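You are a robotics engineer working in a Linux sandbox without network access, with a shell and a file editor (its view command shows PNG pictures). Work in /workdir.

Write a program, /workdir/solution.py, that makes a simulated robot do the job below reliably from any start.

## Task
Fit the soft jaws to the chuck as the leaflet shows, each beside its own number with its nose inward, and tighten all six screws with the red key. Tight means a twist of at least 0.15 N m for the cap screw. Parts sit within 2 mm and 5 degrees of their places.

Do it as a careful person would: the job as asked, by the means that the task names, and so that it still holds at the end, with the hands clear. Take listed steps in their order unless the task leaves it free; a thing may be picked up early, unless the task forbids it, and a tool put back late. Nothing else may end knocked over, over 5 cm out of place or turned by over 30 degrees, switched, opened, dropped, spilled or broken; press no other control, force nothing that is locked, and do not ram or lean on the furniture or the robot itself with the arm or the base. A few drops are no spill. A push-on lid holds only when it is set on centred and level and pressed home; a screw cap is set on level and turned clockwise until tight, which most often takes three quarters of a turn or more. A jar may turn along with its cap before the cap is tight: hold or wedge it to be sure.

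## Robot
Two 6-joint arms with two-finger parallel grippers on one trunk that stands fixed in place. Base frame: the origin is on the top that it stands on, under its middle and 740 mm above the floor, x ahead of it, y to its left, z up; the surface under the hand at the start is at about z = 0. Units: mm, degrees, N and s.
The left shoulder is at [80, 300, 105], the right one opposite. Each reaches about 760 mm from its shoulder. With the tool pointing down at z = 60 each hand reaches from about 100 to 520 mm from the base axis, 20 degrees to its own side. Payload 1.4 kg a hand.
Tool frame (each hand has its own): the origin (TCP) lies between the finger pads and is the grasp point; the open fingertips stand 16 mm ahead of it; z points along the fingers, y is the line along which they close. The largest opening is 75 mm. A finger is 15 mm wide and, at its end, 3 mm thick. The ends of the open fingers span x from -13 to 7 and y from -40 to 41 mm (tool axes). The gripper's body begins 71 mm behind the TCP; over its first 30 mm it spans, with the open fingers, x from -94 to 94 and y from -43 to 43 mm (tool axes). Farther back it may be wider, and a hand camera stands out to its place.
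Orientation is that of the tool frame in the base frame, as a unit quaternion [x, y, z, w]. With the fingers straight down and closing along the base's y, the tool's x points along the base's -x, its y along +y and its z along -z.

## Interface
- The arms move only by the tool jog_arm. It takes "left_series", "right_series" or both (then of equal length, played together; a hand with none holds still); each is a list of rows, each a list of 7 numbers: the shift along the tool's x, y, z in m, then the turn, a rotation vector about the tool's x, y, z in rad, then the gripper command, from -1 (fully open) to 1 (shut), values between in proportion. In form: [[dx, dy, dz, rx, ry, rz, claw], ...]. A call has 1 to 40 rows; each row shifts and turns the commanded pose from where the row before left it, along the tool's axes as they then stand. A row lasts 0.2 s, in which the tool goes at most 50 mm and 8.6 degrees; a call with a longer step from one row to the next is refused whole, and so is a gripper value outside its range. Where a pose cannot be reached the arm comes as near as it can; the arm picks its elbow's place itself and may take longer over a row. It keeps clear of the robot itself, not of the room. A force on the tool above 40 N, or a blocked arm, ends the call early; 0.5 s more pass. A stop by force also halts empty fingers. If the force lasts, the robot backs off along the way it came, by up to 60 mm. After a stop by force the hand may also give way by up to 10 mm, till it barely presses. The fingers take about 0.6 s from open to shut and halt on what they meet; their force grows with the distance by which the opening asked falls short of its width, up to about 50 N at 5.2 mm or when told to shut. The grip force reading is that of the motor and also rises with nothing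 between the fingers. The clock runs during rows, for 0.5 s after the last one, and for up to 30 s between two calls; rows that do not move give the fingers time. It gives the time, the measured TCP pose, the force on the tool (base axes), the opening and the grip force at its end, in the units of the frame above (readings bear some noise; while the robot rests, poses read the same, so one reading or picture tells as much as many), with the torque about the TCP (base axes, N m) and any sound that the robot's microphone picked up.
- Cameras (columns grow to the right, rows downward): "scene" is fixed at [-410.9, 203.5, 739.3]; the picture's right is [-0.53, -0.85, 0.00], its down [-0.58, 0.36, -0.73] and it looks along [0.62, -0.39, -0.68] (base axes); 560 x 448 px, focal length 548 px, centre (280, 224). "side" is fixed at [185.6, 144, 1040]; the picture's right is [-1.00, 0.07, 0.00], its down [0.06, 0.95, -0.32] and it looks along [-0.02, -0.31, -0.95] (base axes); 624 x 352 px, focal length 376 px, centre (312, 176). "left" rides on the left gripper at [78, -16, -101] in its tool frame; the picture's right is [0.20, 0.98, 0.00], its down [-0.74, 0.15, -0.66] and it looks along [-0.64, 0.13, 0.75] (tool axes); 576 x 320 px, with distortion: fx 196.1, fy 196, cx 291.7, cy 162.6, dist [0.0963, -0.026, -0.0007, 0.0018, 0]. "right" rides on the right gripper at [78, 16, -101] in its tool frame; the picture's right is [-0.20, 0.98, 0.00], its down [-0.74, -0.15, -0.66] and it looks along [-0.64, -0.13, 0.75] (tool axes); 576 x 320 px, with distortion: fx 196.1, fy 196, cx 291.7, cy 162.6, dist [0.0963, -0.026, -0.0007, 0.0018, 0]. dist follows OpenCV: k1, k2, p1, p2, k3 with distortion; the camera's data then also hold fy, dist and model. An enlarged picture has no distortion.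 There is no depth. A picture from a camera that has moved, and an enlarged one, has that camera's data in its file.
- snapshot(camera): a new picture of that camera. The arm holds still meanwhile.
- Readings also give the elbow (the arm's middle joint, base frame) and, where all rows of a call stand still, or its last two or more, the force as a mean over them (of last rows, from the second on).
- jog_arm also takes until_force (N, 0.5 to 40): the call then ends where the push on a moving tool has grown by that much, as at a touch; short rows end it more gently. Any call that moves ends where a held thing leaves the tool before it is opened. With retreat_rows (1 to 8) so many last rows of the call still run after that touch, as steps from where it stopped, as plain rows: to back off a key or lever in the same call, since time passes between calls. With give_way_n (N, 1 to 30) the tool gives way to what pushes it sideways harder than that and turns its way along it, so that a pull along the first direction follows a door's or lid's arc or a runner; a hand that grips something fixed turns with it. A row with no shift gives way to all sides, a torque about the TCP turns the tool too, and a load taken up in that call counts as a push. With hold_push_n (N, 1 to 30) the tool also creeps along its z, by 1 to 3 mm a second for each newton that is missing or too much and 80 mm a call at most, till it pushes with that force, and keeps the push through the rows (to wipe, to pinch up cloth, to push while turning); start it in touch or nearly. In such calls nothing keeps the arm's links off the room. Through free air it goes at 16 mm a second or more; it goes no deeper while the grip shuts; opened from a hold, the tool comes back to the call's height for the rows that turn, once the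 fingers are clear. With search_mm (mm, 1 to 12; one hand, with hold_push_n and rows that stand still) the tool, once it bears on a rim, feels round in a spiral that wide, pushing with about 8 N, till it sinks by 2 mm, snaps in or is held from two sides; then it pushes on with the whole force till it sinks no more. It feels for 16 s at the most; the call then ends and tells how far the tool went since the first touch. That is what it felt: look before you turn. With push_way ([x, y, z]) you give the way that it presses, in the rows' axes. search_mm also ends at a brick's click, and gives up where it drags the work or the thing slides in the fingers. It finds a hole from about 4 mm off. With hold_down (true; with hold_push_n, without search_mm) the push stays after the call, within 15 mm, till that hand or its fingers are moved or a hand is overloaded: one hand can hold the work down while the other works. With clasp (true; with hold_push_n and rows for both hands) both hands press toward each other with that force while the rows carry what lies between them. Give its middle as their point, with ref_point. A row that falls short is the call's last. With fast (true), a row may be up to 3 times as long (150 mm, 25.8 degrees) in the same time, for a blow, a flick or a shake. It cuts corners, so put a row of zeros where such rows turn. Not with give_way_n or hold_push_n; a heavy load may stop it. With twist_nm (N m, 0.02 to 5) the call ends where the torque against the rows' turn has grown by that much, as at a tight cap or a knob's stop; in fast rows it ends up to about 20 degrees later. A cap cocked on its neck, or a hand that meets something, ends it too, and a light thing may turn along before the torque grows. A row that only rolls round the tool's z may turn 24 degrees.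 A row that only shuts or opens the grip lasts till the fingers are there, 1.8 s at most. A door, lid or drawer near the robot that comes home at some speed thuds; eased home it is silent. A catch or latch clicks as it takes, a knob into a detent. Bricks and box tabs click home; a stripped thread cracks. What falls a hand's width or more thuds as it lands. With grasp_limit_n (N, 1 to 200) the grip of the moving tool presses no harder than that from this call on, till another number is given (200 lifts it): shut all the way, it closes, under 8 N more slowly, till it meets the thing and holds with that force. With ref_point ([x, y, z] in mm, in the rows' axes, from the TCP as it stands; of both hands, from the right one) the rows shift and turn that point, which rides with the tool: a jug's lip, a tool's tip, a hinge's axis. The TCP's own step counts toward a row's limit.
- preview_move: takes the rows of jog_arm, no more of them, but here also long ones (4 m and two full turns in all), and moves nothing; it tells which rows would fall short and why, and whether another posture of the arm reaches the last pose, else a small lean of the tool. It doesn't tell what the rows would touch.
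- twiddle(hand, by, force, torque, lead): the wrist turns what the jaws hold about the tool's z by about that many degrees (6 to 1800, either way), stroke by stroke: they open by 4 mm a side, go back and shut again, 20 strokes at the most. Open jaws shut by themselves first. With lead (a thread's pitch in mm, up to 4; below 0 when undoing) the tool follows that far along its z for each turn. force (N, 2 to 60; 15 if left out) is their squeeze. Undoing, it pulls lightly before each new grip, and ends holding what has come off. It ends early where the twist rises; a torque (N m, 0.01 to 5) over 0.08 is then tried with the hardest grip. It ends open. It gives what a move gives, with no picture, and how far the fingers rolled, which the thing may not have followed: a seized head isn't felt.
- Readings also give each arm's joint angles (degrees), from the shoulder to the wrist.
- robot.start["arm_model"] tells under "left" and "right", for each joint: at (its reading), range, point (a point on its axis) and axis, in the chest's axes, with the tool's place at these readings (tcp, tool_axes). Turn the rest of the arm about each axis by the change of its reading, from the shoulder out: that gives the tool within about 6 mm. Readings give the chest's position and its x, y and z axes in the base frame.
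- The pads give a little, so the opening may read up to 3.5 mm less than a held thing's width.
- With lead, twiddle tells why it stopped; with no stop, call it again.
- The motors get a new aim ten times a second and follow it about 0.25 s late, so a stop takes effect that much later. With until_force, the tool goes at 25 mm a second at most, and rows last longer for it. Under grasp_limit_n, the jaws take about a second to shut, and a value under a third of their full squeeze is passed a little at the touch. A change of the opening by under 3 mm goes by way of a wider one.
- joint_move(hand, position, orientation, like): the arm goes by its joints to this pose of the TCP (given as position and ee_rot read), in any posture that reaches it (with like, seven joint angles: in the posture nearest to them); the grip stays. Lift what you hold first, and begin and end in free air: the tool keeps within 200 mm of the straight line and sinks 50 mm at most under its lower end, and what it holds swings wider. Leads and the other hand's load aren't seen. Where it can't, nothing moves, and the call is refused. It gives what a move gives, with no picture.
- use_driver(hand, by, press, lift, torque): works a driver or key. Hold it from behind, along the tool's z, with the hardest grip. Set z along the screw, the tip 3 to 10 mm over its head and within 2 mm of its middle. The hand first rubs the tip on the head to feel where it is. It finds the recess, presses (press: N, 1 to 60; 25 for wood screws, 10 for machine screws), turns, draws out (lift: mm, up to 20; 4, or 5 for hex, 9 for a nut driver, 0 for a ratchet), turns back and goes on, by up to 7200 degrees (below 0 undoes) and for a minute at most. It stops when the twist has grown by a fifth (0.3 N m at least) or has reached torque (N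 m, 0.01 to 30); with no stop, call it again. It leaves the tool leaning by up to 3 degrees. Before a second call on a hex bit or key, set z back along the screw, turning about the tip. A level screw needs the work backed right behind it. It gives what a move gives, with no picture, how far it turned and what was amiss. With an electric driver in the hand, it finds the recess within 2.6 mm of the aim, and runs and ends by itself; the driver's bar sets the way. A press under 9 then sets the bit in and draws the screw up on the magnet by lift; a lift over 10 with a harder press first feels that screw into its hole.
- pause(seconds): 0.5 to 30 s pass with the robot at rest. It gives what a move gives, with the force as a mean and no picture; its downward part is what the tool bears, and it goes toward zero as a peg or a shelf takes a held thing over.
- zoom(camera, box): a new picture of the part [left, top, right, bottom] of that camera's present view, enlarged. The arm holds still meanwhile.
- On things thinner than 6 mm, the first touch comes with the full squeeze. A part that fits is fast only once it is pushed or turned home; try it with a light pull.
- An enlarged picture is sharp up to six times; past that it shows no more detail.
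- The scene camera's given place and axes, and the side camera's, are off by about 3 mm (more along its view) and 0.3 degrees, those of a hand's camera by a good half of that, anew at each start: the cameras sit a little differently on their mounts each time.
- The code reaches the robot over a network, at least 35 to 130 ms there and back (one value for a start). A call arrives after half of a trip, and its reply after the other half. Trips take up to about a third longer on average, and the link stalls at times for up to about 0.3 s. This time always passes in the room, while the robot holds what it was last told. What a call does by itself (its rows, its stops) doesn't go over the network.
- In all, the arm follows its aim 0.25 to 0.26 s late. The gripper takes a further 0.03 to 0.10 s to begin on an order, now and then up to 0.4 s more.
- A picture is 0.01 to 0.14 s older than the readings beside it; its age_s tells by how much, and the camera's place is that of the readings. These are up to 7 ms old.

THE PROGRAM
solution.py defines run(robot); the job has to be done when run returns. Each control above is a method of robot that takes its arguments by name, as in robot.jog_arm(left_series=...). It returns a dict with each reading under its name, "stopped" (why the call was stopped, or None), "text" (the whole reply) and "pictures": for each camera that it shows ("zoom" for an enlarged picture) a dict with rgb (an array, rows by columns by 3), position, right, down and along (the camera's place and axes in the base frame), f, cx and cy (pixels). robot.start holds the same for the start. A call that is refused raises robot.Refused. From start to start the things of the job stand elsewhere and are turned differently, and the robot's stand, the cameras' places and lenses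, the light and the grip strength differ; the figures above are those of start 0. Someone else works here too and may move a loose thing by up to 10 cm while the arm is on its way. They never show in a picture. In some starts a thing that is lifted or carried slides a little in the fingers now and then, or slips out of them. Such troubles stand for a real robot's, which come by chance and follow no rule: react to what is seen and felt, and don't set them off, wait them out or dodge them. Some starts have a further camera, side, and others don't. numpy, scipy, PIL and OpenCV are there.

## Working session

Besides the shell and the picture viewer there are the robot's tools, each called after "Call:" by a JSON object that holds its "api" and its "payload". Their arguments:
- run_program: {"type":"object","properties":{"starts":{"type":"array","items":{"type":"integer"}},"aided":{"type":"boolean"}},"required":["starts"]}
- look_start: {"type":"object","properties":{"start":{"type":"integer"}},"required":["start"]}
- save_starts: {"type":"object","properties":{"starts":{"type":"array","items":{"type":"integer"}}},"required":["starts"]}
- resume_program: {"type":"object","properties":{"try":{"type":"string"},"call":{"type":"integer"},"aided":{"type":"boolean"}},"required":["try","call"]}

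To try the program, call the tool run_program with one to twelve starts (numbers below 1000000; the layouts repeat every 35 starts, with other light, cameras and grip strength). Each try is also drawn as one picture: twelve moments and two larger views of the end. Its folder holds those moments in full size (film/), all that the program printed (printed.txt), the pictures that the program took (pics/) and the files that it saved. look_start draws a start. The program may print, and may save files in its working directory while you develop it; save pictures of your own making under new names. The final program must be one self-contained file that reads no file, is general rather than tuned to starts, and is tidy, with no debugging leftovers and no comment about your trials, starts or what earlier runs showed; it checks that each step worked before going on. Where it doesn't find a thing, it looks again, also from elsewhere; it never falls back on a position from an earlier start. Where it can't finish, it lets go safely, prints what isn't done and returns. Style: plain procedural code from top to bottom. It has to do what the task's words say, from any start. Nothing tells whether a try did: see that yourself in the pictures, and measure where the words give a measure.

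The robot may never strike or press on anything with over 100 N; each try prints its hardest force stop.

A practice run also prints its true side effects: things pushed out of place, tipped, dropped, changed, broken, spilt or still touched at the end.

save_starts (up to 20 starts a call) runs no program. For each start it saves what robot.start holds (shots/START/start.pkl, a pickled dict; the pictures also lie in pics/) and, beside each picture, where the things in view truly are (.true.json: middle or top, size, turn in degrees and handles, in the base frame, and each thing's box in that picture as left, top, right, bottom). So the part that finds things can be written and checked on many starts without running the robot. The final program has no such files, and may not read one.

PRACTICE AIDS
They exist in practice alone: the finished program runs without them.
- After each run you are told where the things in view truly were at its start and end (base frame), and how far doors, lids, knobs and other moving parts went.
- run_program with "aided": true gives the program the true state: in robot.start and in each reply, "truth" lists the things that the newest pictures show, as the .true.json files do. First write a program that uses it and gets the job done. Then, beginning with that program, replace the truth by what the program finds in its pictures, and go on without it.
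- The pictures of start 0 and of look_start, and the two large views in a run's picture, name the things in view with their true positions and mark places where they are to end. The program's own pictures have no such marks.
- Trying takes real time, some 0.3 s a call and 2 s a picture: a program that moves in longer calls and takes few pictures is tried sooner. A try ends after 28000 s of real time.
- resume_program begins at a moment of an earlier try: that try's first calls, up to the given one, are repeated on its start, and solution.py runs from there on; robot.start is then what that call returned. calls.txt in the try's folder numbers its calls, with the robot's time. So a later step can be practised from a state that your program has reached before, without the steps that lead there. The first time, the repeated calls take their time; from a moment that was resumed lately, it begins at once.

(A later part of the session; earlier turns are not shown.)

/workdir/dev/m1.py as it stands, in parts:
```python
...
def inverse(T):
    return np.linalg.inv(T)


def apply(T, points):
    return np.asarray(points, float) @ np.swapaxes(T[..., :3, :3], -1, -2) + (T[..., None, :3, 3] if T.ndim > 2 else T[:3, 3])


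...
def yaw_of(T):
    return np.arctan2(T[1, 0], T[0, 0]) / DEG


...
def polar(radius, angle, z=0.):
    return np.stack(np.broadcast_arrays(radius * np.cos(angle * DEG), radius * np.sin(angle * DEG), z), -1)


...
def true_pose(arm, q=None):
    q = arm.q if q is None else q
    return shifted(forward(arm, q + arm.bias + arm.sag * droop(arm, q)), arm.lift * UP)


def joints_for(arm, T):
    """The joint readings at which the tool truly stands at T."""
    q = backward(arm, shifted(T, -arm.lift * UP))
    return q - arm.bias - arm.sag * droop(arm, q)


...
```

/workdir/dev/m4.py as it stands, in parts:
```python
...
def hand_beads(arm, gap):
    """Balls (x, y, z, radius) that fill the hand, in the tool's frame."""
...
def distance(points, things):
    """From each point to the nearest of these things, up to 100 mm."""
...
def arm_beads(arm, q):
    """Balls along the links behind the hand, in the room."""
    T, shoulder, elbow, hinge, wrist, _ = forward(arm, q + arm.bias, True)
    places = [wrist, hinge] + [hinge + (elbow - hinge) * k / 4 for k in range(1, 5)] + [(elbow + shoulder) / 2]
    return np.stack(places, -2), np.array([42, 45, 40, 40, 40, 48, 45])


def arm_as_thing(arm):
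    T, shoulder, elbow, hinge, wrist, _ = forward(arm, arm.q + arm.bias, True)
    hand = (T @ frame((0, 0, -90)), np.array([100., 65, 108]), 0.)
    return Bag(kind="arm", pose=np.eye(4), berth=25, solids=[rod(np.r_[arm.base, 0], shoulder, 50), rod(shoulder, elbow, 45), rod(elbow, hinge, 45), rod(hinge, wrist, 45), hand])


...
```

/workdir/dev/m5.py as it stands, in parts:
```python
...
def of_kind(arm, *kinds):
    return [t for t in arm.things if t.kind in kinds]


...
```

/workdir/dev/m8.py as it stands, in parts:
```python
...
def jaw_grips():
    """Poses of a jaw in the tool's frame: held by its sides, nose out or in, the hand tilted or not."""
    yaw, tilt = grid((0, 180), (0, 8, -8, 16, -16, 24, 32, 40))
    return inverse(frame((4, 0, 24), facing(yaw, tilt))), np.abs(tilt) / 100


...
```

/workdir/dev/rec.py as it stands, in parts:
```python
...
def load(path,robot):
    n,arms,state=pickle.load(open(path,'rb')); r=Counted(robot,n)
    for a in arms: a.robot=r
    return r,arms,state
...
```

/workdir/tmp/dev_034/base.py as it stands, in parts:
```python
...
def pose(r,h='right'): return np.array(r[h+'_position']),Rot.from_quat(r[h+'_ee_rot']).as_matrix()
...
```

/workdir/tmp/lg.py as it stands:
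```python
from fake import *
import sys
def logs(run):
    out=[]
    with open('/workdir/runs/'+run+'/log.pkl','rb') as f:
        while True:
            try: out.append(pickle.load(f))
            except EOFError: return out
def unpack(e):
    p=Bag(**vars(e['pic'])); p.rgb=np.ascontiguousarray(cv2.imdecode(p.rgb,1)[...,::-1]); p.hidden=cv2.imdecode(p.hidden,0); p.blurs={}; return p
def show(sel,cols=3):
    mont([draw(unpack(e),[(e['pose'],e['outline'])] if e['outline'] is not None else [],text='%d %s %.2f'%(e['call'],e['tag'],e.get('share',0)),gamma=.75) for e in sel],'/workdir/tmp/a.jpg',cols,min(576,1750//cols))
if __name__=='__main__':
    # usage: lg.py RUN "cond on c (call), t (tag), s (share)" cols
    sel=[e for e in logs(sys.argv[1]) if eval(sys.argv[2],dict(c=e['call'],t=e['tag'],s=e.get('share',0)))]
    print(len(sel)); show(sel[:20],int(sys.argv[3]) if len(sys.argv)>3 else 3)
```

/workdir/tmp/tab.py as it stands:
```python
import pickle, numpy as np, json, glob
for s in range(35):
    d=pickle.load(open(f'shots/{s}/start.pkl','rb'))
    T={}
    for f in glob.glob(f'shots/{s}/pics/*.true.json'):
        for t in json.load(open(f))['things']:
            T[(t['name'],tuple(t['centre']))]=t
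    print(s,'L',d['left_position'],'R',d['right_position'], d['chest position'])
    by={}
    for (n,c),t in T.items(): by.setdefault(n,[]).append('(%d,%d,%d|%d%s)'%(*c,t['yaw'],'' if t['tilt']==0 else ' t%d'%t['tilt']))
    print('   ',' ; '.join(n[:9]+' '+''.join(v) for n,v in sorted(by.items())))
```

```bash
cd /workdir; grep -v "^lookout\|^jaw? \|^screw? \|^cal \|^block? \|^key? " runs/035_start35/printed.txt | cut -c1-200 | head -60; grep -n "SHORT\|STOP\|travel short" runs/035_*/printed.txt | cut -c1-260 | head -40
```

```text
leaflet [438.93  97.06] -54.64431772232858
calibrated 13 [ 0.    0.16 -0.33  4.71 -0.03  2.44] [ 0.   -0.1   0.1   0.05 -0.42  0.  ] [-0.15  0.23 -5.25 -0.12 -0.13 -0.09] [ 260.21 -141.2    55.5 ] 45.122164135153376
leaflet [437.94  98.67] -54.48547087323254
== step 0 at 82 s cpu 6 CHECKPOINT s0 call 67
jaw merits [1, 2, 0] [1.37 1.7  1.7 ] [1.48 1.7  1.7 ]
jaw hover 0.9 104 [ 0.12  2.12  2.86  0.32 -0.55  0.11]
grasp jaw 25.9 50.2
STOP None 0.0 [ 74.86  30.58  77.07  67.93   0.03 -24.88]
TROUBLE the jaw slipped from the fingers
== step 1 at 91 s cpu 6 CHECKPOINT s1 call 75
STOP stopped in row 1 (right hand): the held thing left the tool; the commanded pose is now the measured one 0.0 [ 74.91  30.6   76.92  67.97   0.08 -24.99]
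travel short [ 20.68  33.59 -14.74   3.52  -2.4   16.47]
jaw merits [1, 0, 2] [1.37 1.7  1.57] [1.48 1.7  1.57]
jaw hover 0.93 88 [-1.72  3.07  3.07  1.78  0.32  0.33]
grasp jaw 25.9 50.3
in hand 0.97 63 [ 0.97 -1.41  0.32 -0.26  0.22 -0.02] [0.35 0.29 0.27 0.57 0.35 0.23] gap 25.9
in hand 0.99 67 [0.16 0.04 0.25 0.1  0.02 0.  ] [0.35 0.28 0.27 0.55 0.35 0.22] gap 25.9
chuck 0.9 121 [-1.41 -0.36 -0.26  0.47 -0.39 -0.01]
   down [ 1.27 -0.79  0.89  0.43 -0.56  0.01]
   rubbed [-0.78 -0.72 -1.17  0.05  0.07 -0.12]
seated 0.94 0.88 [ 0.37 -0.12 -0.67  0.03 -1.03 -0.58]
== step 2 at 153 s cpu 7 CHECKPOINT s2 call 102
jaw merits [1, 2] [1.1  1.57] [1.48 1.57]
jaw hover 0.92 106 [ 2.01  4.29  2.2   0.47 -0.9   0.35]
grasp jaw 25.9 49.9
in hand 0.95 78 [-0.25  0.83 -0.02  0.01 -1.11  0.12] [0.21 0.21 0.2  0.39 0.15 0.22] gap 25.9
in hand 0.91 77 [ 0.03 -0.09 -2.29 -0.19  0.24 -0.07] [0.21 0.2  0.2  0.37 0.15 0.21] gap 25.9
chuck 0.97 128 [-0.06 -0.63 -0.34  0.38 -0.08  0.04]
   down [ 1.28  0.41 -0.5  -0.14  0.21 -0.2 ]
   rubbed [ 0.98  0.22 -0.21 -0.22  0.3  -0.04]
seated 0.9 0.97 [-0.51  0.43  0.41 -0.12  0.25 -0.01]
== step 3 at 211 s cpu 7 CHECKPOINT s3 call 124
jaw merits [1] [1.1] [1.48]
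SHORT ['right hand out of reach, approached as far as the arm can: row 24 (row 24: the arm would meet the other arm; short by 5.0 mm and 1.0 degrees)']
STOP out of reach 42.0 [86.09 41.2  60.08 74.79 -7.36 81.4 ]
travel short [-0.78 -1.16  0.97  0.01  0.54 -1.83]
SHORT ['right hand out of reach, approached as far as the arm can: row 2 (row 2: the arm would meet the other arm; short by 5.0 mm and 1.0 degrees)']
STOP out of reach 42.0 [86.12 41.45 59.84 74.89 -7.34 81.43]
travel short [-0.74 -0.91  0.73  0.11  0.55 -1.8 ]
SHORT ['right hand out of reach, approached as far as the arm can: row 2 (row 2: the arm would meet the other arm; short by 4.0 mm and 1.0 degrees)']
STOP out of reach 42.0 [86.12 41.45 59.84 74.89 -7.34 81.43]
travel short [-0.74 -0.91  0.73  0.11  0.55 -1.8 ]
SHORT ['right hand out of reach, approached as far as the arm can: row 2 (row 2: the arm would meet the other arm; short by 4.0 mm and 1.0 degrees)']
STOP out of reach 42.0 [86.12 41.45 59.84 74.89 -7.34 81.43]
travel short [-0.74 -0.91  0.73  0.11  0.55 -1.8 ]
TROUBLE the right arm is blocked
== step 4 at 219 s cpu 7 CHECKPOINT s4 call 128
jaw merits [1] [-9.] [1.22]
shift right 2.9695075913753435 (array([208.,  80.,   0.]), np.float64(-19.999999999999993))
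jaw hover 0.94 105 [-4.48 -1.72  8.1   1.07  1.69  0.22]
SHORT ["right hand out of reach, approached as far as the arm can: row 2 (row 2: the arm would meet the robot's body; short by 5.0 mm and 0.0 degrees)"]
STOP out of reach 45.8 [ 84.63  43.13  65.39  69.63 -16.02  80.38]
SHORT ["right hand out of reach, approached as far as the arm can: row 1 (row 1: the arm would meet the robot's body; short by 4.0 mm and 0.0 degrees)"]
STOP out of reach 45.8 [ 84.63  43.13  65.39  69.63 -16.02  80.38]
grasp jaw 25.2 50.1
STOP stopped in row 4 (right hand): the held thing left the tool; the commanded pose is now the measured one 0.0 [ 84.53  43.32  59.37  75.01 -15.26  80.56]
TROUBLE the jaw slipped from the fingers
== step 5 at 230 s cpu 8 CHECKPOINT s5 call 136
TROUBLE a jaw isn't found
== step 6 at 351 s cpu 13 CHECKPOINT s6 call 205
runs/035_start35/printed.txt:36:STOP None 0.0 [ 74.86  30.58  77.07  67.93   0.03 -24.88]
runs/035_start35/printed.txt:39:STOP stopped in row 1 (right hand): the held thing left the tool; the commanded pose is now the measured one 0.0 [ 74.91  30.6   76.92  67.97   0.08 -24.99]
runs/035_start35/printed.txt:40:travel short [ 20.68  33.59 -14.74   3.52  -2.4   16.47]
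runs/035_start35/printed.txt:64:SHORT ['right hand out of reach, approached as far as the arm can: row 24 (row 24: the arm would meet the other arm; short by 5.0 mm and 1.0 degrees)']
runs/035_start35/printed.txt:65:STOP out of reach 42.0 [86.09 41.2  60.08 74.79 -7.36 81.4 ]
runs/035_start35/printed.txt:66:travel short [-0.78 -1.16  0.97  0.01  0.54 -1.83]
runs/035_start35/printed.txt:67:SHORT ['right hand out of reach, approached as far as the arm can: row 2 (row 2: the arm would meet the other arm; short by 5.0 mm and 1.0 degrees)']
runs/035_start35/printed.txt:68:STOP out of reach 42.0 [86.12 41.45 59.84 74.89 -7.34 81.43]
runs/035_start35/printed.txt:69:travel short [-0.74 -0.91  0.73  0.11  0.55 -1.8 ]
runs/035_start35/printed.txt:70:SHORT ['right hand out of reach, approached as far as the arm can: row 2 (row 2: the arm would meet the other arm; short by 4.0 mm and 1.0 degrees)']
runs/035_start35/printed.txt:71:STOP out of reach 42.0 [86.12 41.45 59.84 74.89 -7.34 81.43]
runs/035_start35/printed.txt:72:travel short [-0.74 -0.91  0.73  0.11  0.55 -1.8 ]
runs/035_start35/printed.txt:73:SHORT ['right hand out of reach, approached as far as the arm can: row 2 (row 2: the arm would meet the other arm; short by 4.0 mm and 1.0 degrees)']
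runs/035_start35/printed.txt:74:STOP out of reach 42.0 [86.12 41.45 59.84 74.89 -7.34 81.43]
runs/035_start35/printed.txt:75:travel short [-0.74 -0.91  0.73  0.11  0.55 -1.8 ]
runs/035_start35/printed.txt:81:SHORT ["right hand out of reach, approached as far as the arm can: row 2 (row 2: the arm would meet the robot's body; short by 5.0 mm and 0.0 degrees)"]
runs/035_start35/printed.txt:82:STOP out of reach 45.8 [ 84.63  43.13  65.39  69.63 -16.02  80.38]
runs/035_start35/printed.txt:83:SHORT ["right hand out of reach, approached as far as the arm can: row 1 (row 1: the arm would meet the robot's body; short by 4.0 mm and 0.0 degrees)"]
runs/035_start35/printed.txt:84:STOP out of reach 45.8 [ 84.63  43.13  65.39  69.63 -16.02  80.38]
runs/035_start35/printed.txt:86:STOP stopped in row 4 (right hand): the held thing left the tool; the commanded pose is now the measured one 0.0 [ 84.53  43.32  59.37  75.01 -15.26  80.56]
runs/035_start46/printed.txt:311:STOP stopped in row 4 (right hand): the torque grew by the amount asked; the commanded pose is now the measured one 17.2 [ 26.71 -21.59 120.72  39.77 -42.3  -37.32]
runs/035_start46/printed.txt:376:STOP stopped in row 17 (right hand): the torque grew by the amount asked; the commanded pose is now the measured one 17.2 [ 66.79  -4.17 104.46  56.92  57.52  62.12]
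runs/035_start46/printed.txt:547:STOP stopped in row 5 (right hand): the torque grew by the amount asked; the commanded pose is now the measured one 17.2 [ 49.53 -50.23 136.86  35.49  -5.86  -4.34]
runs/035_start46/printed.txt:558:STOP stopped in row 1 (right hand): the torque grew by the amount asked; the commanded pose is now the measured one 17.3 [ 87.63 -38.16 128.68  50.85  51.95  45.86]
runs/035_start62/printed.txt:13:STOP stopped in row 7 (left hand): the arm was blocked; the commanded pose is now the measured one 75.0 [17.24 13.54 83.36 83.23  0.1  -0.14]
runs/035_start62/printed.txt:14:travel short [-52.77  29.89 -18.14  -3.27   0.09  -0.15]
runs/035_start62/printed.txt:15:STOP stopped in row 4 (left hand): the arm was blocked; the commanded pose is now the measured one 75.0 [16.71 14.43 80.4  86.45  0.05 -0.53]
runs/035_start62/printed.txt:16:travel short [-53.3   30.77 -21.1   -0.05   0.05  -0.55]
runs/035_start62/printed.txt:17:STOP stopped in row 5 (left hand): the arm was blocked (forearm on something outside); the commanded pose is now the measured one 75.0 [17.26 14.31 80.36 86.61  7.48 -4.74]
runs/035_start62/printed.txt:18:travel short [-52.75  30.65 -21.13   0.11   7.47  -4.75]
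```

```bash
cd /workdir/tmp; cat > ck.py <<'EOF'
from lg import *
from m10 import *
def ck(name):
    n,arms_,st=pickle.load(open('/workdir/runs/%s.pkl'%name,'rb')); return arms_[0],st['job']
def who(A,q,gap=46,skip=()):
    out={}; all_=list(A.things)
    for t in all_:
        if any(t is s for s in skip): continue
        out[t.kind+str(len(out))]=round(float(min(distance(apply(true_pose(A,q),hand_beads(A,gap)[:,:3]),[t])-hand_beads(A,gap)[:,3]).min() if 0 else (distance(apply(true_pose(A,q),hand_beads(A,gap)[:,:3]),[t])-hand_beads(A,gap)[:,3]).min()))
    o=arm_as_thing(A.other)
    for k,s in enumerate(o.solids): out['other%d'%k]=round(float((distance(apply(true_pose(A,q),hand_beads(A,gap)[:,:3]),[Bag(pose=o.pose,solids=[s])])-hand_beads(A,gap)[:,3]).min()))
    return {k:v for k,v in out.items() if v<60}
EOF
cat > t1.py <<'EOF'
from ck import *
A,job=ck('035_start36/s3')
for t in A.things: print(t.kind,t.pose[:3,3],round(yaw_of(t.pose)),round(np.arccos(min(1,t.pose[2,2]))/DEG))
jaw=[j for j in of_kind(A,'jaw') if not j.placed][0]
g=jaw_grips()[0]
for G in g[[0,8]]: q=joints_for(A,jaw.pose@inverse(G)); print(q/DEG,who(A,q,46,[jaw]))
A,job=ck('035_start35/s4')
for q in ([86.12,41.45,59.84,74.89,-7.34,81.43],[84.63,43.13,65.39,69.63,-16.02,80.38]): q=np.array(q)*DEG; print(true_pose(A,q)[:3],who(A,q),A.other.q/DEG)
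EOF
python t1.py; cd ..; python tmp/tab.py | grep -o "g clamp ([^)]*)" | cut -c9- | tr '\n' ' ';python tmp/tab.py | grep -o " L \[[^]]*\]" | tr '\n' ' '
```

```text
mast [0. 0. 0.] 0 0
chuck [ 356.56 -144.23   55.5 ] 45 0
leaflet [521.79 208.01   0.  ] -40 0
jaw [ 370.93 -197.32   62.  ] 105 0
block [ 507.6 -303.7    0. ] 136 0
jaw [196.26 -66.05   0.  ] -2 0
jaw [ 303.39 -130.13   62.  ] -15 0
key [171.56 -64.29  10.  ] -2 0
holder [171.56 -64.29   0.  ] -2 0
screw [ 375.24 -394.67   -0.29] 0 0
screw [ 437.32 -459.01   -0.6 ] 0 0
screw [ 437.27 -327.44    1.66] 60 33
screw [ 523.38 -284.13    5.17] 0 0
screw [ 431.13 -241.     -0.33] 0 1
screw [ 648.91 -211.26   -1.13] 0 1
[ 51.55   9.89 117.22  54.53  -0.23  52.43] {'chuck1': -2, 'jaw5': -8, 'key6': -5, 'holder7': -2}
[  67.77    1.18  126.89   53.56   -0.23 -111.35] {'mast0': 55, 'chuck1': 45, 'jaw5': 20, 'key6': -32, 'holder7': -2}
[[ -0.99  -0.04  -0.13  24.95]
 [ -0.04   1.    -0.   142.16]
 [  0.13   0.    -0.99  76.91]] {'mast0': 55, 'jaw3': 30, 'other1': 58} [ 69.51 -16.49 101.95  86.39  -0.06   0.1 ]
[[ -0.96  -0.03  -0.28  12.95]
 [ -0.02   1.    -0.02 142.17]
 [  0.28  -0.01  -0.96  52.02]] {'mast0': 47, 'jaw3': 8} [ 69.51 -16.49 101.95  86.39  -0.06   0.1 ]
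(233,488,13|-60) (233,488,13|-60) (304,417,13|-60) (233,488,13|-60) (269,382,13|-60) (198,453,13|-60) (304,417,13|-60) (304,417,13|-60) (233,488,13|-60) (269,453,13|-60) (127,523,13|-60) (198,453,13|-60) (233,488,13|-60) (233,488,13|-60) (233,488,13|-60) (233,488,13|-60) (269,382,13|-60) (269,453,13|-60) (198,523,13|-60) (269,453,13|-60) (610,180,13|-105) (304,417,13|-60) (198,453,13|-60) (233,488,13|-60) (163,488,13|-60) (163,559,13|-60) (304,417,13|-60) (269,453,13|-60) (304,417,13|-60) (233,488,13|-60) (233,488,13|-60) (233,488,13|-60) (163,488,13|-60) (304,417,13|-60)  L [306.0, 297.3, 178.4]  L [296.8, 243.4, 135.0]  L [396.6, 296.6, 117.0]  L [397.5, 296.5, 116.6]  L [396.9, 298.0, 118.3]  L [387.3, 220.7, 126.0]  L [305.2, 300.3, 126.7]  L [305.0, 296.7, 132.2]  L [396.4, 296.0, 116.7]  L [395.9, 300.5, 116.9]  L [397.6, 296.7, 118.6]  L [305.9, 298.7, 130.9]  L [306.7, 296.7, 118.8]  L [393.3, 296.5, 118.0]  L [396.9, 296.5, 117.3]  L [396.6, 296.5, 117.2]  L [396.8, 296.1, 116.6]  L [386.9, 220.7, 131.3]  L [395.6, 296.7, 116.9]  L [394.3, 296.5, 117.3]  L [396.5, 296.3, 116.5]  L [393.2, 296.5, 118.0]  L [397.3, 296.7, 125.4]  L [304.4, 296.8, 130.5]  L [397.3, 296.4, 117.1]  L [307.1, 300.4, 292.7]  L [291.5, 374.3, 128.2]  L [397.9, 296.5, 112.2]  L [396.7, 296.3, 116.9]  L [397.0, 296.7, 120.4]  L [288.5, 377.2, 119.7]  L [398.0, 300.9, 113.3]  L [397.5, 298.8, 122.3]  L [305.6, 297.0, 178.4]  L [397.9, 296.4, 117.3] 
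```

```bash
cd /workdir/tmp; grep -h "key?" ../runs/035_*/printed.txt | awk '{ if ($(NF-6)>0.45 || $(NF-7)>0.5) print }' | cut -c1-120 | head -20; cat > t1.py <<'EOF'
from ck import *
A,job=ck('035_start62/s0'); L=A.other
for q in ([17.24,13.54,83.36,83.23,0.1,-0.14],[16.71,14.43,80.4,86.45,0.05,-0.53],[17.26,14.31,80.36,86.61,7.48,-4.74]):
    q=np.array(q)*DEG; b=hand_beads(L,75); P=apply(true_pose(L,q),b[:,:3]); l,r=arm_beads(L,q)
    n=polar(1,45); k=np.argmax(P@n+b[:,3]); print(true_pose(L,q)[:3,3],(P@n+b[:,3]).max(),P[k],(l@n+r),l[:2],'chuck',job.chuck.pose[:3,3]@n)
EOF
python t1.py; ls ../runs/035_start62/film | head -20
```

```text
key? [ 531.74 -347.27  110.  ] 0.72 0.92 93 [ 563.48 -364.57    2.75] -45
key? [316.31 -94.01 110.  ] 0.56 0.25 26 [ 338.56 -120.75    9.95] 117
key? [ 411.87 -320.16  110.  ] 0.58 0.33 34 [ 408.32 -307.33   16.1 ] 44
key? [ 621.69 -176.52  110.  ] 0.44 0.19 21 [ 633.13 -195.1    10.9 ] -35
key? [132.55 -62.43 110.  ] 0.45 0.31 24 [137.16 -62.3   11.45] 0
key? [155.48 -63.35 110.  ] 0.64 0.63 43 [170.15 -65.56  11.8 ] -2
key? [265.56 -95.45 110.  ] 0.5 0.24 24 [233.99 -99.14  11.57] 18
key? [440.06 -61.5  110.  ] 0.4 0.12 13 [419.17 -44.19   9.93] -52
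key? [234.43 -66.29 110.  ] 0.42 0.53 9 [211.25 -94.97   9.97] 44
key? [241.98 -72.04 110.  ] 0.41 0.18 13 [245.05 -80.49  10.84] -31
key? [311.85  77.54 110.  ] 0.41 0.37 29 [328.29  99.53  12.71] 81
key? [256.33 -78.32 110.  ] 0.41 0.11 11 [251.4  -78.42   9.89] -13
key? [429.86 -50.65 110.  ] 0.4 0.25 20 [423.58 -63.23   9.71] 25
key? [209.88 -45.19 110.  ] 0.59 0.26 27 [232.83 -79.36   9.53] 110
key? [ 531.11 -308.59  110.  ] 0.8 0.92 95 [ 556.53 -327.      2.6 ] -44
key? [ 431.04 -328.72  110.  ] 0.62 0.24 24 [ 413.37 -365.31   11.31] -86
key? [ 399.62 -361.2   110.  ] 0.59 0.3 30 [ 423.45 -357.35   11.72] -92
key? [ 719.29 -418.26  110.  ] 0.78 0.94 100 [ 732.47 -426.56    6.66] -44
[335.   384.88 151.61] 620.4150953548072 [399.47 453.89 212.34] [590.43 593.58 533.18 477.77 422.36 374.96 344.61] [[377.18 398.43 317.73]
 [377.34 398.47 391.75]] chuck 155.2531534260785
[333.83 381.59 160.58] 618.2994199488786 [399.63 450.74 219.7 ] [590.09 594.54 534.68 479.82 424.96 378.1  346.14] [[379.26 395.84 325.79]
 [380.85 396.32 399.78]] chuck 155.2531534260785
[339.92 360.5  163.3 ] 610.4530638536136 [397.43 441.83 215.12] [591.02 595.48 535.36 480.25 425.13 378.02 346.14] [[377.71 398.71 326.62]
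 [379.29 399.2  400.62]] chuck 155.2531534260785
00_0s.png
01_24s.png
02_52s.png
03_83s.png
04_115s.png
05_146s.png
06_182s.png
07_225s.png
08_281s.png
09_367s.png
10_455s.png
11_536s.png
```

View /workdir/runs/035_start62/film.png

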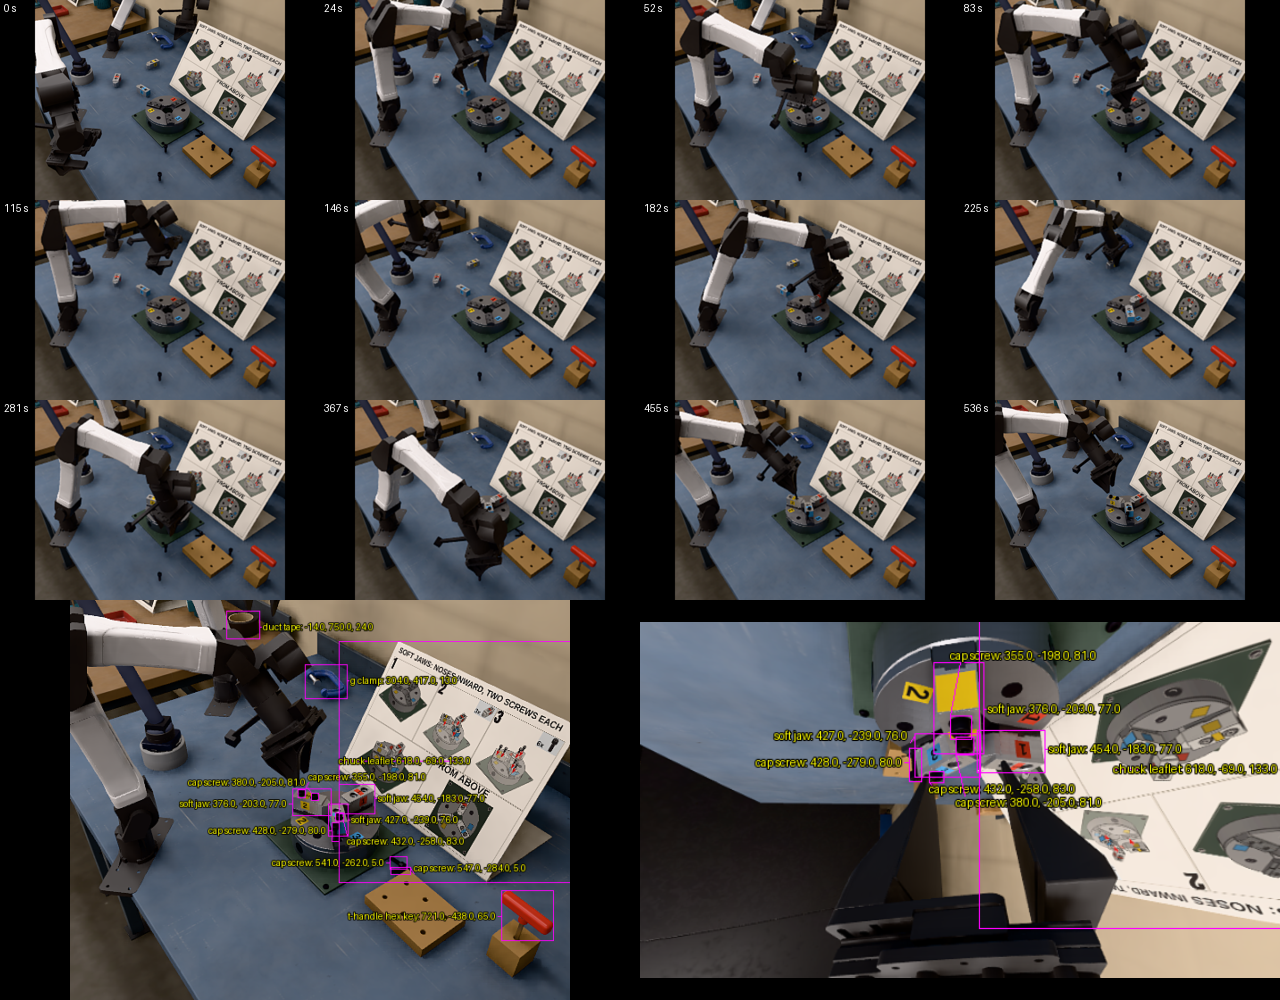

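```bash
cd /workdir; wc dev/*.py; ls tmp | head -80; ls runs | tail -12
```

```text
    25     95   1550 dev/ba.py
    58    151   3185 dev/base.py
    37    120   2352 dev/dbg.py
    21     69    933 dev/drive.py
    38    106   1870 dev/kin.py
   277   1383  10433 dev/m1.py
    84    307   2686 dev/m10.py
   239   1695  11693 dev/m2.py
   159   1083   7715 dev/m3.py
   212   1448   9860 dev/m4.py
   354   2479  19463 dev/m5.py
    99    547   4044 dev/m6.py
   169   1324   8826 dev/m7.py
   169   1025   7942 dev/m8.py
   178   1263   9234 dev/m9.py
    39    170   2235 dev/rec.py
   101    295   6104 dev/vis.py
  2259  13560 110125 total
a.jpg
b.jpg
cal.py
cal2.py
cal3.py
cal5.pkl
cal5b.pkl
ck.py
dev_029
dev_034
e1.py
e2.py
e3.py
e4.py
e5.py
ed.py
fake.py
fr.py
grip.py
jm.py
k1.py
k2.py
kh.py
lg.py
mast.py
mont.py
mount.py
pr.py
pr2.py
pr3.py
rect.py
sb.pkl
scene_0.jpg
scene_1.jpg
scene_2.jpg
scene_3.jpg
sheet.py
side_0.jpg
side_1.jpg
side_2.jpg
side_3.jpg
sm.py
t1.py
t2.py
t3.py
t4.py
tab.py
tb.py
tl.py
tl2.py
tl3.py
tri.py
v.py
wd.py
win.py
030_start35
030_start36
030_start46
030_start62
031_start35
032_start35
033_start35
034_start35
035_start35
035_start36
035_start46
035_start62
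```

```bash
cd /workdir; cat dev/m1.py dev/drive.py dev/m10.py
```

```text
import cv2
import numpy as np
from functools import partial
from types import SimpleNamespace as Bag
from scipy.optimize import least_squares
from scipy.spatial.transform import Rotation

# ---------------------------------------------------------------- geometry

DEG = np.pi / 180
UP = np.array([0., 0., 1.])
DOWNWARD = np.diag([-1., 1., -1.])
dbg = print  # DBG
D6 = np.array([1, 1, 1, DEG, DEG, DEG])  # DBG


def turn(vector):
    return cv2.Rodrigues(np.asarray(vector, float))[0]


def turn_of(R):
    return Rotation.from_matrix(R).as_rotvec()


def spin(axis, angle):
    """Rotation matrices about a coordinate axis (0, 1, 2), for any array of angles in radians."""
    angle = np.asarray(angle, float)
    i, j = (axis + 1) % 3, (axis + 2) % 3
    R = np.zeros(angle.shape + (3, 3))
    R[..., axis, axis] = 1
    R[..., i, i] = R[..., j, j] = np.cos(angle)
    R[..., j, i] = np.sin(angle)
    R[..., i, j] = -R[..., j, i]
    return R


def frame(p=(0, 0, 0), R=np.eye(3)):
    p, R = np.asarray(p, float), np.asarray(R, float)
    T = np.zeros(np.broadcast_shapes(p.shape[:-1], R.shape[:-2]) + (4, 4))
    T[..., :3, :3], T[..., :3, 3], T[..., 3, 3] = R, p, 1
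    return T


def inverse(T):
    return np.linalg.inv(T)


def apply(T, points):
    return np.asarray(points, float) @ np.swapaxes(T[..., :3, :3], -1, -2) + (T[..., None, :3, 3] if T.ndim > 2 else T[:3, 3])


def nudge(v):
    return frame(v[:3], turn(v[3:]))


def between(A, B):
    D = inverse(A) @ B
    return np.r_[D[:3, 3], turn_of(D[:3, :3])]


def shifted(T, by):
    return frame(by) @ T


def flat(x, y, z, yaw):
    return frame((x, y, z), spin(2, yaw * DEG))


def yaw_of(T):
    return np.arctan2(T[1, 0], T[0, 0]) / DEG


def wrap(angle, period=360):
    return (angle + period / 2) % period - period / 2


def unit(v):
    return v / (np.linalg.norm(v, axis=-1, keepdims=True) + 1e-12)


def polar(radius, angle, z=0.):
    return np.stack(np.broadcast_arrays(radius * np.cos(angle * DEG), radius * np.sin(angle * DEG), z), -1)


def facing(yaw, tilt, lean=0.):
    """Tool axes: fingers down, tilted toward the heading (camera below them) and leant sideways."""
    return spin(2, np.asarray(yaw) * DEG) @ spin(1, -np.asarray(tilt) * DEG) @ DOWNWARD @ spin(0, np.asarray(lean) * DEG)


def grid(*axes):
    return [a.ravel().astype(float) for a in np.meshgrid(*axes, indexing="ij")]


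# ---------------------------------------------------------------- the arm

LOW = np.array([-140, -86, 24, -86, -80, -116]) * DEG
HIGH = np.array([140, 110, 170, 86.5, 80, 116]) * DEG
SLACK = np.array([.2, .27, .33, .3, .3, .25]) * DEG
GIVE = np.array([1, 1, 1, 7., 7, 7])


class Trouble(Exception):
    """A step that can't be done as it was begun."""


def read_pose(reading, hand):
    return frame(reading[hand + "_position"], Rotation.from_quat(reading[hand + "_ee_rot"]).as_matrix())


def make_arm(robot, hand):
    """Link lengths and camera mount from the robot's own description."""
    start = robot.start
    model, picture = start["arm_model"][hand], start["pictures"][hand]
    chest = np.array(start["chest position"], float)
    point, axis = np.array(model["point"], float), unit(np.array(model["axis"], float))
    axes = Rotation.from_matrix(np.array(model["tool_axes"]).T).as_matrix()
    wrist = point[5] + axis[5] * ((point[6] - point[5]) @ axis[5])
    upper, fore = point[3] - point[1], point[4] - point[3]
    arm = Bag(robot=robot, hand=hand, base=point[0, :2], height=point[1, 2] + chest[2],
              offset=np.linalg.norm((point[1] - point[0])[:2]), upper=np.linalg.norm(upper), fore=np.linalg.norm(fore),
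              crook=model["at"][3] * DEG - np.arctan2(np.cross(upper, fore) @ axis[3], upper @ fore),
              neck=np.linalg.norm(wrist - point[4]), tcp=axes.T @ (np.array(model["tcp"]) - wrist))
    tool = frame(start[hand + "_position"], axes)
    arm.lens = {k: picture[k] for k in ("f", "cx", "cy", "dist")}
    arm.size = picture["rgb"].shape[1::-1]
    arm.stated_mount = arm.mount = inverse(tool) @ camera_pose(picture)
    arm.bias, arm.sag, arm.lift = np.zeros(6), np.zeros(6), 0.
    arm.claw, arm.held, arm.samples, arm.blocked, arm.floor = -1., None, [], [], 105.
    arm.dice = np.random.default_rng(0)
    take_reading(arm, start)
    arm.aim, arm.way = arm.q.copy(), np.zeros(6)
    return arm


def forward(arm, q, links=False):
    q = np.asarray(q, float)
    yaw = spin(2, q[..., 0])

    def link(pitch, length):
        return length * (yaw @ spin(1, pitch))[..., 2]
    pitch = q[..., 1] + q[..., 2] + q[..., 3] - np.pi
    shoulder = np.r_[arm.base, arm.height] + arm.offset * yaw[..., 0]
    elbow = shoulder + link(q[..., 1], arm.upper)
    hinge = elbow + link(q[..., 1] + q[..., 2] - arm.crook, arm.fore)
    wrist = hinge - link(pitch, arm.neck)
    neck = yaw @ spin(1, pitch) @ DOWNWARD
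    R = neck @ spin(0, q[..., 4]) @ spin(2, q[..., 5])
    T = frame(wrist + R @ arm.tcp, R)
    return (T, shoulder, elbow, hinge, wrist, neck) if links else T


def backward(arm, T):
    R = T[..., :3, :3]
    wrist = T[..., :3, 3] - R @ arm.tcp
    dx, dy = wrist[..., 0] - arm.base[0], wrist[..., 1] - arm.base[1]
    yaw = np.arctan2(dy, dx)
    M = spin(2, -yaw) @ R
    pitch = np.arctan2(-M[..., 0, 2], -M[..., 2, 2])
    r = np.hypot(dx, dy) - arm.offset + arm.neck * np.sin(pitch)
    z = wrist[..., 2] - arm.height + arm.neck * np.cos(pitch)
    bend = np.arccos(np.clip((r * r + z * z - arm.upper ** 2 - arm.fore ** 2) / (2 * arm.upper * arm.fore), -1, 1))
    shoulder = np.arctan2(r, z) - np.arctan2(arm.fore * np.sin(bend), arm.upper + arm.fore * np.cos(bend))
    elbow = bend + arm.crook
    return np.stack([yaw, shoulder, elbow, wrap(pitch + np.pi - shoulder - elbow, 2 * np.pi),
                     np.arcsin(np.clip(-M[..., 1, 2], -1, 1)), np.arctan2(M[..., 1, 0], M[..., 1, 1])], -1)


def droop(arm, q):
    """Lever of the hand's weight about each joint, in units of 100 mm."""
    T, shoulder, elbow, hinge, wrist, neck = forward(arm, q, True)
    weight = wrist + 90 * T[..., :3, 2]

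    def lever(point, axis):
        return -(np.cross(axis, weight - point))[..., 2] / 100
    zero = np.zeros(np.shape(q)[:-1])
    side = neck[..., 1]
    return np.stack([zero, lever(shoulder, side), lever(elbow, side), lever(hinge, side), lever(wrist, neck[..., 0]), zero], -1)


def true_pose(arm, q=None):
    q = arm.q if q is None else q
    return shifted(forward(arm, q + arm.bias + arm.sag * droop(arm, q)), arm.lift * UP)


def joints_for(arm, T):
    """The joint readings at which the tool truly stands at T."""
    q = backward(arm, shifted(T, -arm.lift * UP))
    return q - arm.bias - arm.sag * droop(arm, q)


def room(q):
    """Degrees left to the nearest joint limit."""
    return np.minimum(q - LOW, HIGH - q).min(-1) / DEG


def take_reading(arm, reading):
    arm.reading = reading
    arm.q = backward(arm, read_pose(reading, arm.hand))
    arm.gap = reading[arm.hand + "_finger_gap"]


def lose(arm, thing, why):
    """Forget a thing that isn't where it was, but remember where to begin looking for it."""
    arm.things[:] = [t for t in arm.things if t is not thing]
    arm.hints[thing.kind] = thing.pose[:3, 3]
    raise Trouble("the %s %s" % (thing.kind, why))


def play(arm, aims, **options):
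    """Send joint aims as rows of jog_arm. Returns why it stopped, or None."""
    path = [arm.aim]
    for q in aims:
        n = 1
        while True:
            part = path[-1] + (q - path[-1]) * np.arange(n + 1)[:, None] / n
            T = forward(arm, part)
            D = inverse(T[:-1]) @ T[1:]
            if np.linalg.norm(D[:, :3, 3], axis=1).max() < 45 and np.linalg.norm(turn_of(D[:, :3, :3]), axis=1).max() < 8.3 * DEG:
                break
            n += 1
        path += list(part[1:])
    path = np.array(path)
    T = forward(arm, path)
    D = inverse(T[:-1]) @ T[1:]
    rows = np.c_[D[:, :3, 3] / 1000, turn_of(D[:, :3, :3]), np.full(len(D), arm.claw)].tolist()
    for k in range(0, len(rows), 40):
        reading = arm.robot.jog_arm(**{arm.hand + "_series": rows[k:k + 40]}, **options)
        take_reading(arm, reading)
        stop, dropped = reading["stopped"], arm.held and arm.gap < arm.held.width - 3.5
        if "out of reach" in reading["text"]: dbg("SHORT", [l for l in reading["text"].split("\n") if "out of reach" in l])  # DBG
        if "out of reach" in reading["text"]:
            stop = "out of reach"
        if stop or dropped:
            dbg("STOP", stop, arm.gap, arm.q / DEG)
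            arm.aim, arm.way = arm.q.copy(), np.zeros(6)
        if dropped:
            thing, arm.held = arm.held, None
            thing.pose = true_pose(arm) @ arm.grip
            lose(arm, thing, "slipped from the fingers")
        if stop:
            if not options or stop == "out of reach":
                arm.blocked.append(path[min(np.argmin(np.abs(path - arm.q).max(1)) + 1, len(path) - 1)])
            return stop
    for step in np.diff(path, axis=0):
        arm.way = np.clip(arm.way + step / SLACK, -1, 1)
    arm.aim = path[-1]
    return None


def camera_pose(picture):
    axes = np.c_[picture["right"], picture["down"], picture["along"]]
    return frame(picture["position"], Rotation.from_matrix(axes).as_matrix())


def lens_pixels(arm, X):
    """Pixels, in the hand camera's plain picture, of points given in its own frame."""
    x = X[..., :2] / np.maximum(X[..., 2:], 1)
    r2 = np.minimum((x * x).sum(-1, keepdims=True), 3.5)
    k = arm.lens["dist"]
    return arm.lens["f"] * x * (1 + k[0] * r2 + k[1] * r2 * r2) + [arm.lens["cx"], arm.lens["cy"]]


def zoom_box(size, pixels, pad):
    size = np.array(size, float)
    low, high = np.clip(pixels.min(0) - pad, 0, size), np.clip(pixels.max(0) + pad, 0, size)
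    half = size / 2 * np.clip(((high - low) / size).max(), 1 / 6, 1)
    middle = np.clip((low + high) / 2, half, size - half)
    return [int(round(v)) for v in np.r_[middle - half, middle + half]]


def look(arm, points=None, pad=8, box=None):
    """An enlarged picture of the hand camera that holds these points of the room."""
    pose = true_pose(arm) @ arm.mount
    if box is None:
        box = zoom_box(arm.size, lens_pixels(arm, apply(inverse(pose), points)), pad)
    picture = arm.robot.zoom(camera=arm.hand, box=box)["pictures"]["zoom"]
    return Bag(rgb=picture["rgb"], f=picture["f"], cx=picture["cx"], cy=picture["cy"], pose=pose, q=arm.q.copy(), gap=arm.gap)
import sys,pickle,time,traceback,os
from m10 import *
from rec import *
def drive(robot,resume=None,steps=60,until=None,prep=None,most_bad=8):
    t0=time.time(); c0=time.process_time()
    if resume: robot,(A,L),S=load('/workdir/runs/'+resume+'.pkl',robot); job=S['job']; n0=int(resume.split('/s')[-1])+1
    else: robot=Counted(robot); A,job=begin(robot); n0=0
    if prep: prep(A,job)
    bad=0
    try:
        for n in range(n0,n0+steps):
            try:
                if not next_step(A,job): print('DONE'); break
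            except (Trouble,robot.Refused) as e:
                print('TROUBLE',e); bad+=1
            print('== step %d at %.0f s cpu %.0f'%(n,time.time()-t0,time.process_time()-c0),end=' ')
            save('s%d'%n,robot,[A,A.other],job=job); dump()
            if bad>most_bad or until and until(A,job): break
    except Exception: traceback.print_exc(file=sys.stdout)
    finally: dump()
    return A,job
from m9 import *

# ---------------------------------------------------------------- the job


def has_slipped(arm):
    """Whether the key has worked its way so far out of the fingers that it should be gripped anew."""
    handle = np.array([0, 0, KEY - 10])
    return np.linalg.norm(apply(arm.grip, handle) - apply(arm.held.fresh_grip, handle)) > 4.5


def tighten_a_screw(arm, job, hole):
    if arm.held and (job.regrip or has_slipped(arm)):
        put_key(arm, job.home)
    if not arm.held:
        if not of_kind(arm, "key") and not survey(arm, arm.hints.get("key", job.chuck.pose[:3, 3]), 450, spot_key, 10):
            raise Trouble("the key isn't found")
        job.home = take_key(arm, of_kind(arm, "key")[0])
    job.regrip = True
    tighten(arm, hole)
    job.regrip = False
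    check_key(arm)


def look_round(arm, job):
    job.chuck = find_chuck(arm)
    park(arm.other)
    survey(arm, job.chuck.pose[:3, 3], 520, spot_tools, 12)
    find_screws(arm, job.chuck)
    find_jaws(arm, job.chuck)
    arm.floor = arm.other.floor = 60.


def next_step(arm, job):
    """Do what is due next. Returns False when nothing is left."""
    seated = [jaw for jaw in of_kind(arm, "jaw") if jaw.placed]
    if len(seated) == 3 and not job.holes:
        job.holes = [Bag(jaw=jaw, x=x, screw=None, turned=0., tight=False) for jaw in seated for x in (HOLE, -HOLE)]
    empty, slack = [h for h in job.holes if not h.screw], [h for h in job.holes if not h.tight]
    if not job.chuck:
        look_round(arm, job)
    elif len(seated) < 3:
        fit_a_jaw(arm, job.chuck)
    elif empty:
        set_a_screw(arm, job.chuck, empty[0])
    elif slack:
        tighten_a_screw(arm, job, slack[0])
    elif arm.held:
        put_key(arm, job.home)
    else:
        return False
    return True


def begin(robot):
    right, left = make_arm(robot, "right"), make_arm(robot, "left")
    right.other, left.other = left, right
    right.things = left.things = [make_mast()]
    right.hints = left.hints = {}
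    right.key_miss = np.zeros(3)
    return right, Bag(chuck=None, holes=[], home=None, regrip=False)


def lay_aside(arm, job):
    """Put down what the hand still holds, where it can lie safely."""
    thing = arm.held
    if thing.kind == "key":
        return put_key(arm, job.home)
    set_down(arm, thing.origin)


def run(robot):
    arm, job = begin(robot)
    failures = 0
    for _ in range(90):
        try:
            if not next_step(arm, job):
                break
            failures = 0
        except (Trouble, robot.Refused) as trouble:
            print("Trying again:", trouble)
            failures += 1
            if failures > 9:
                break
```

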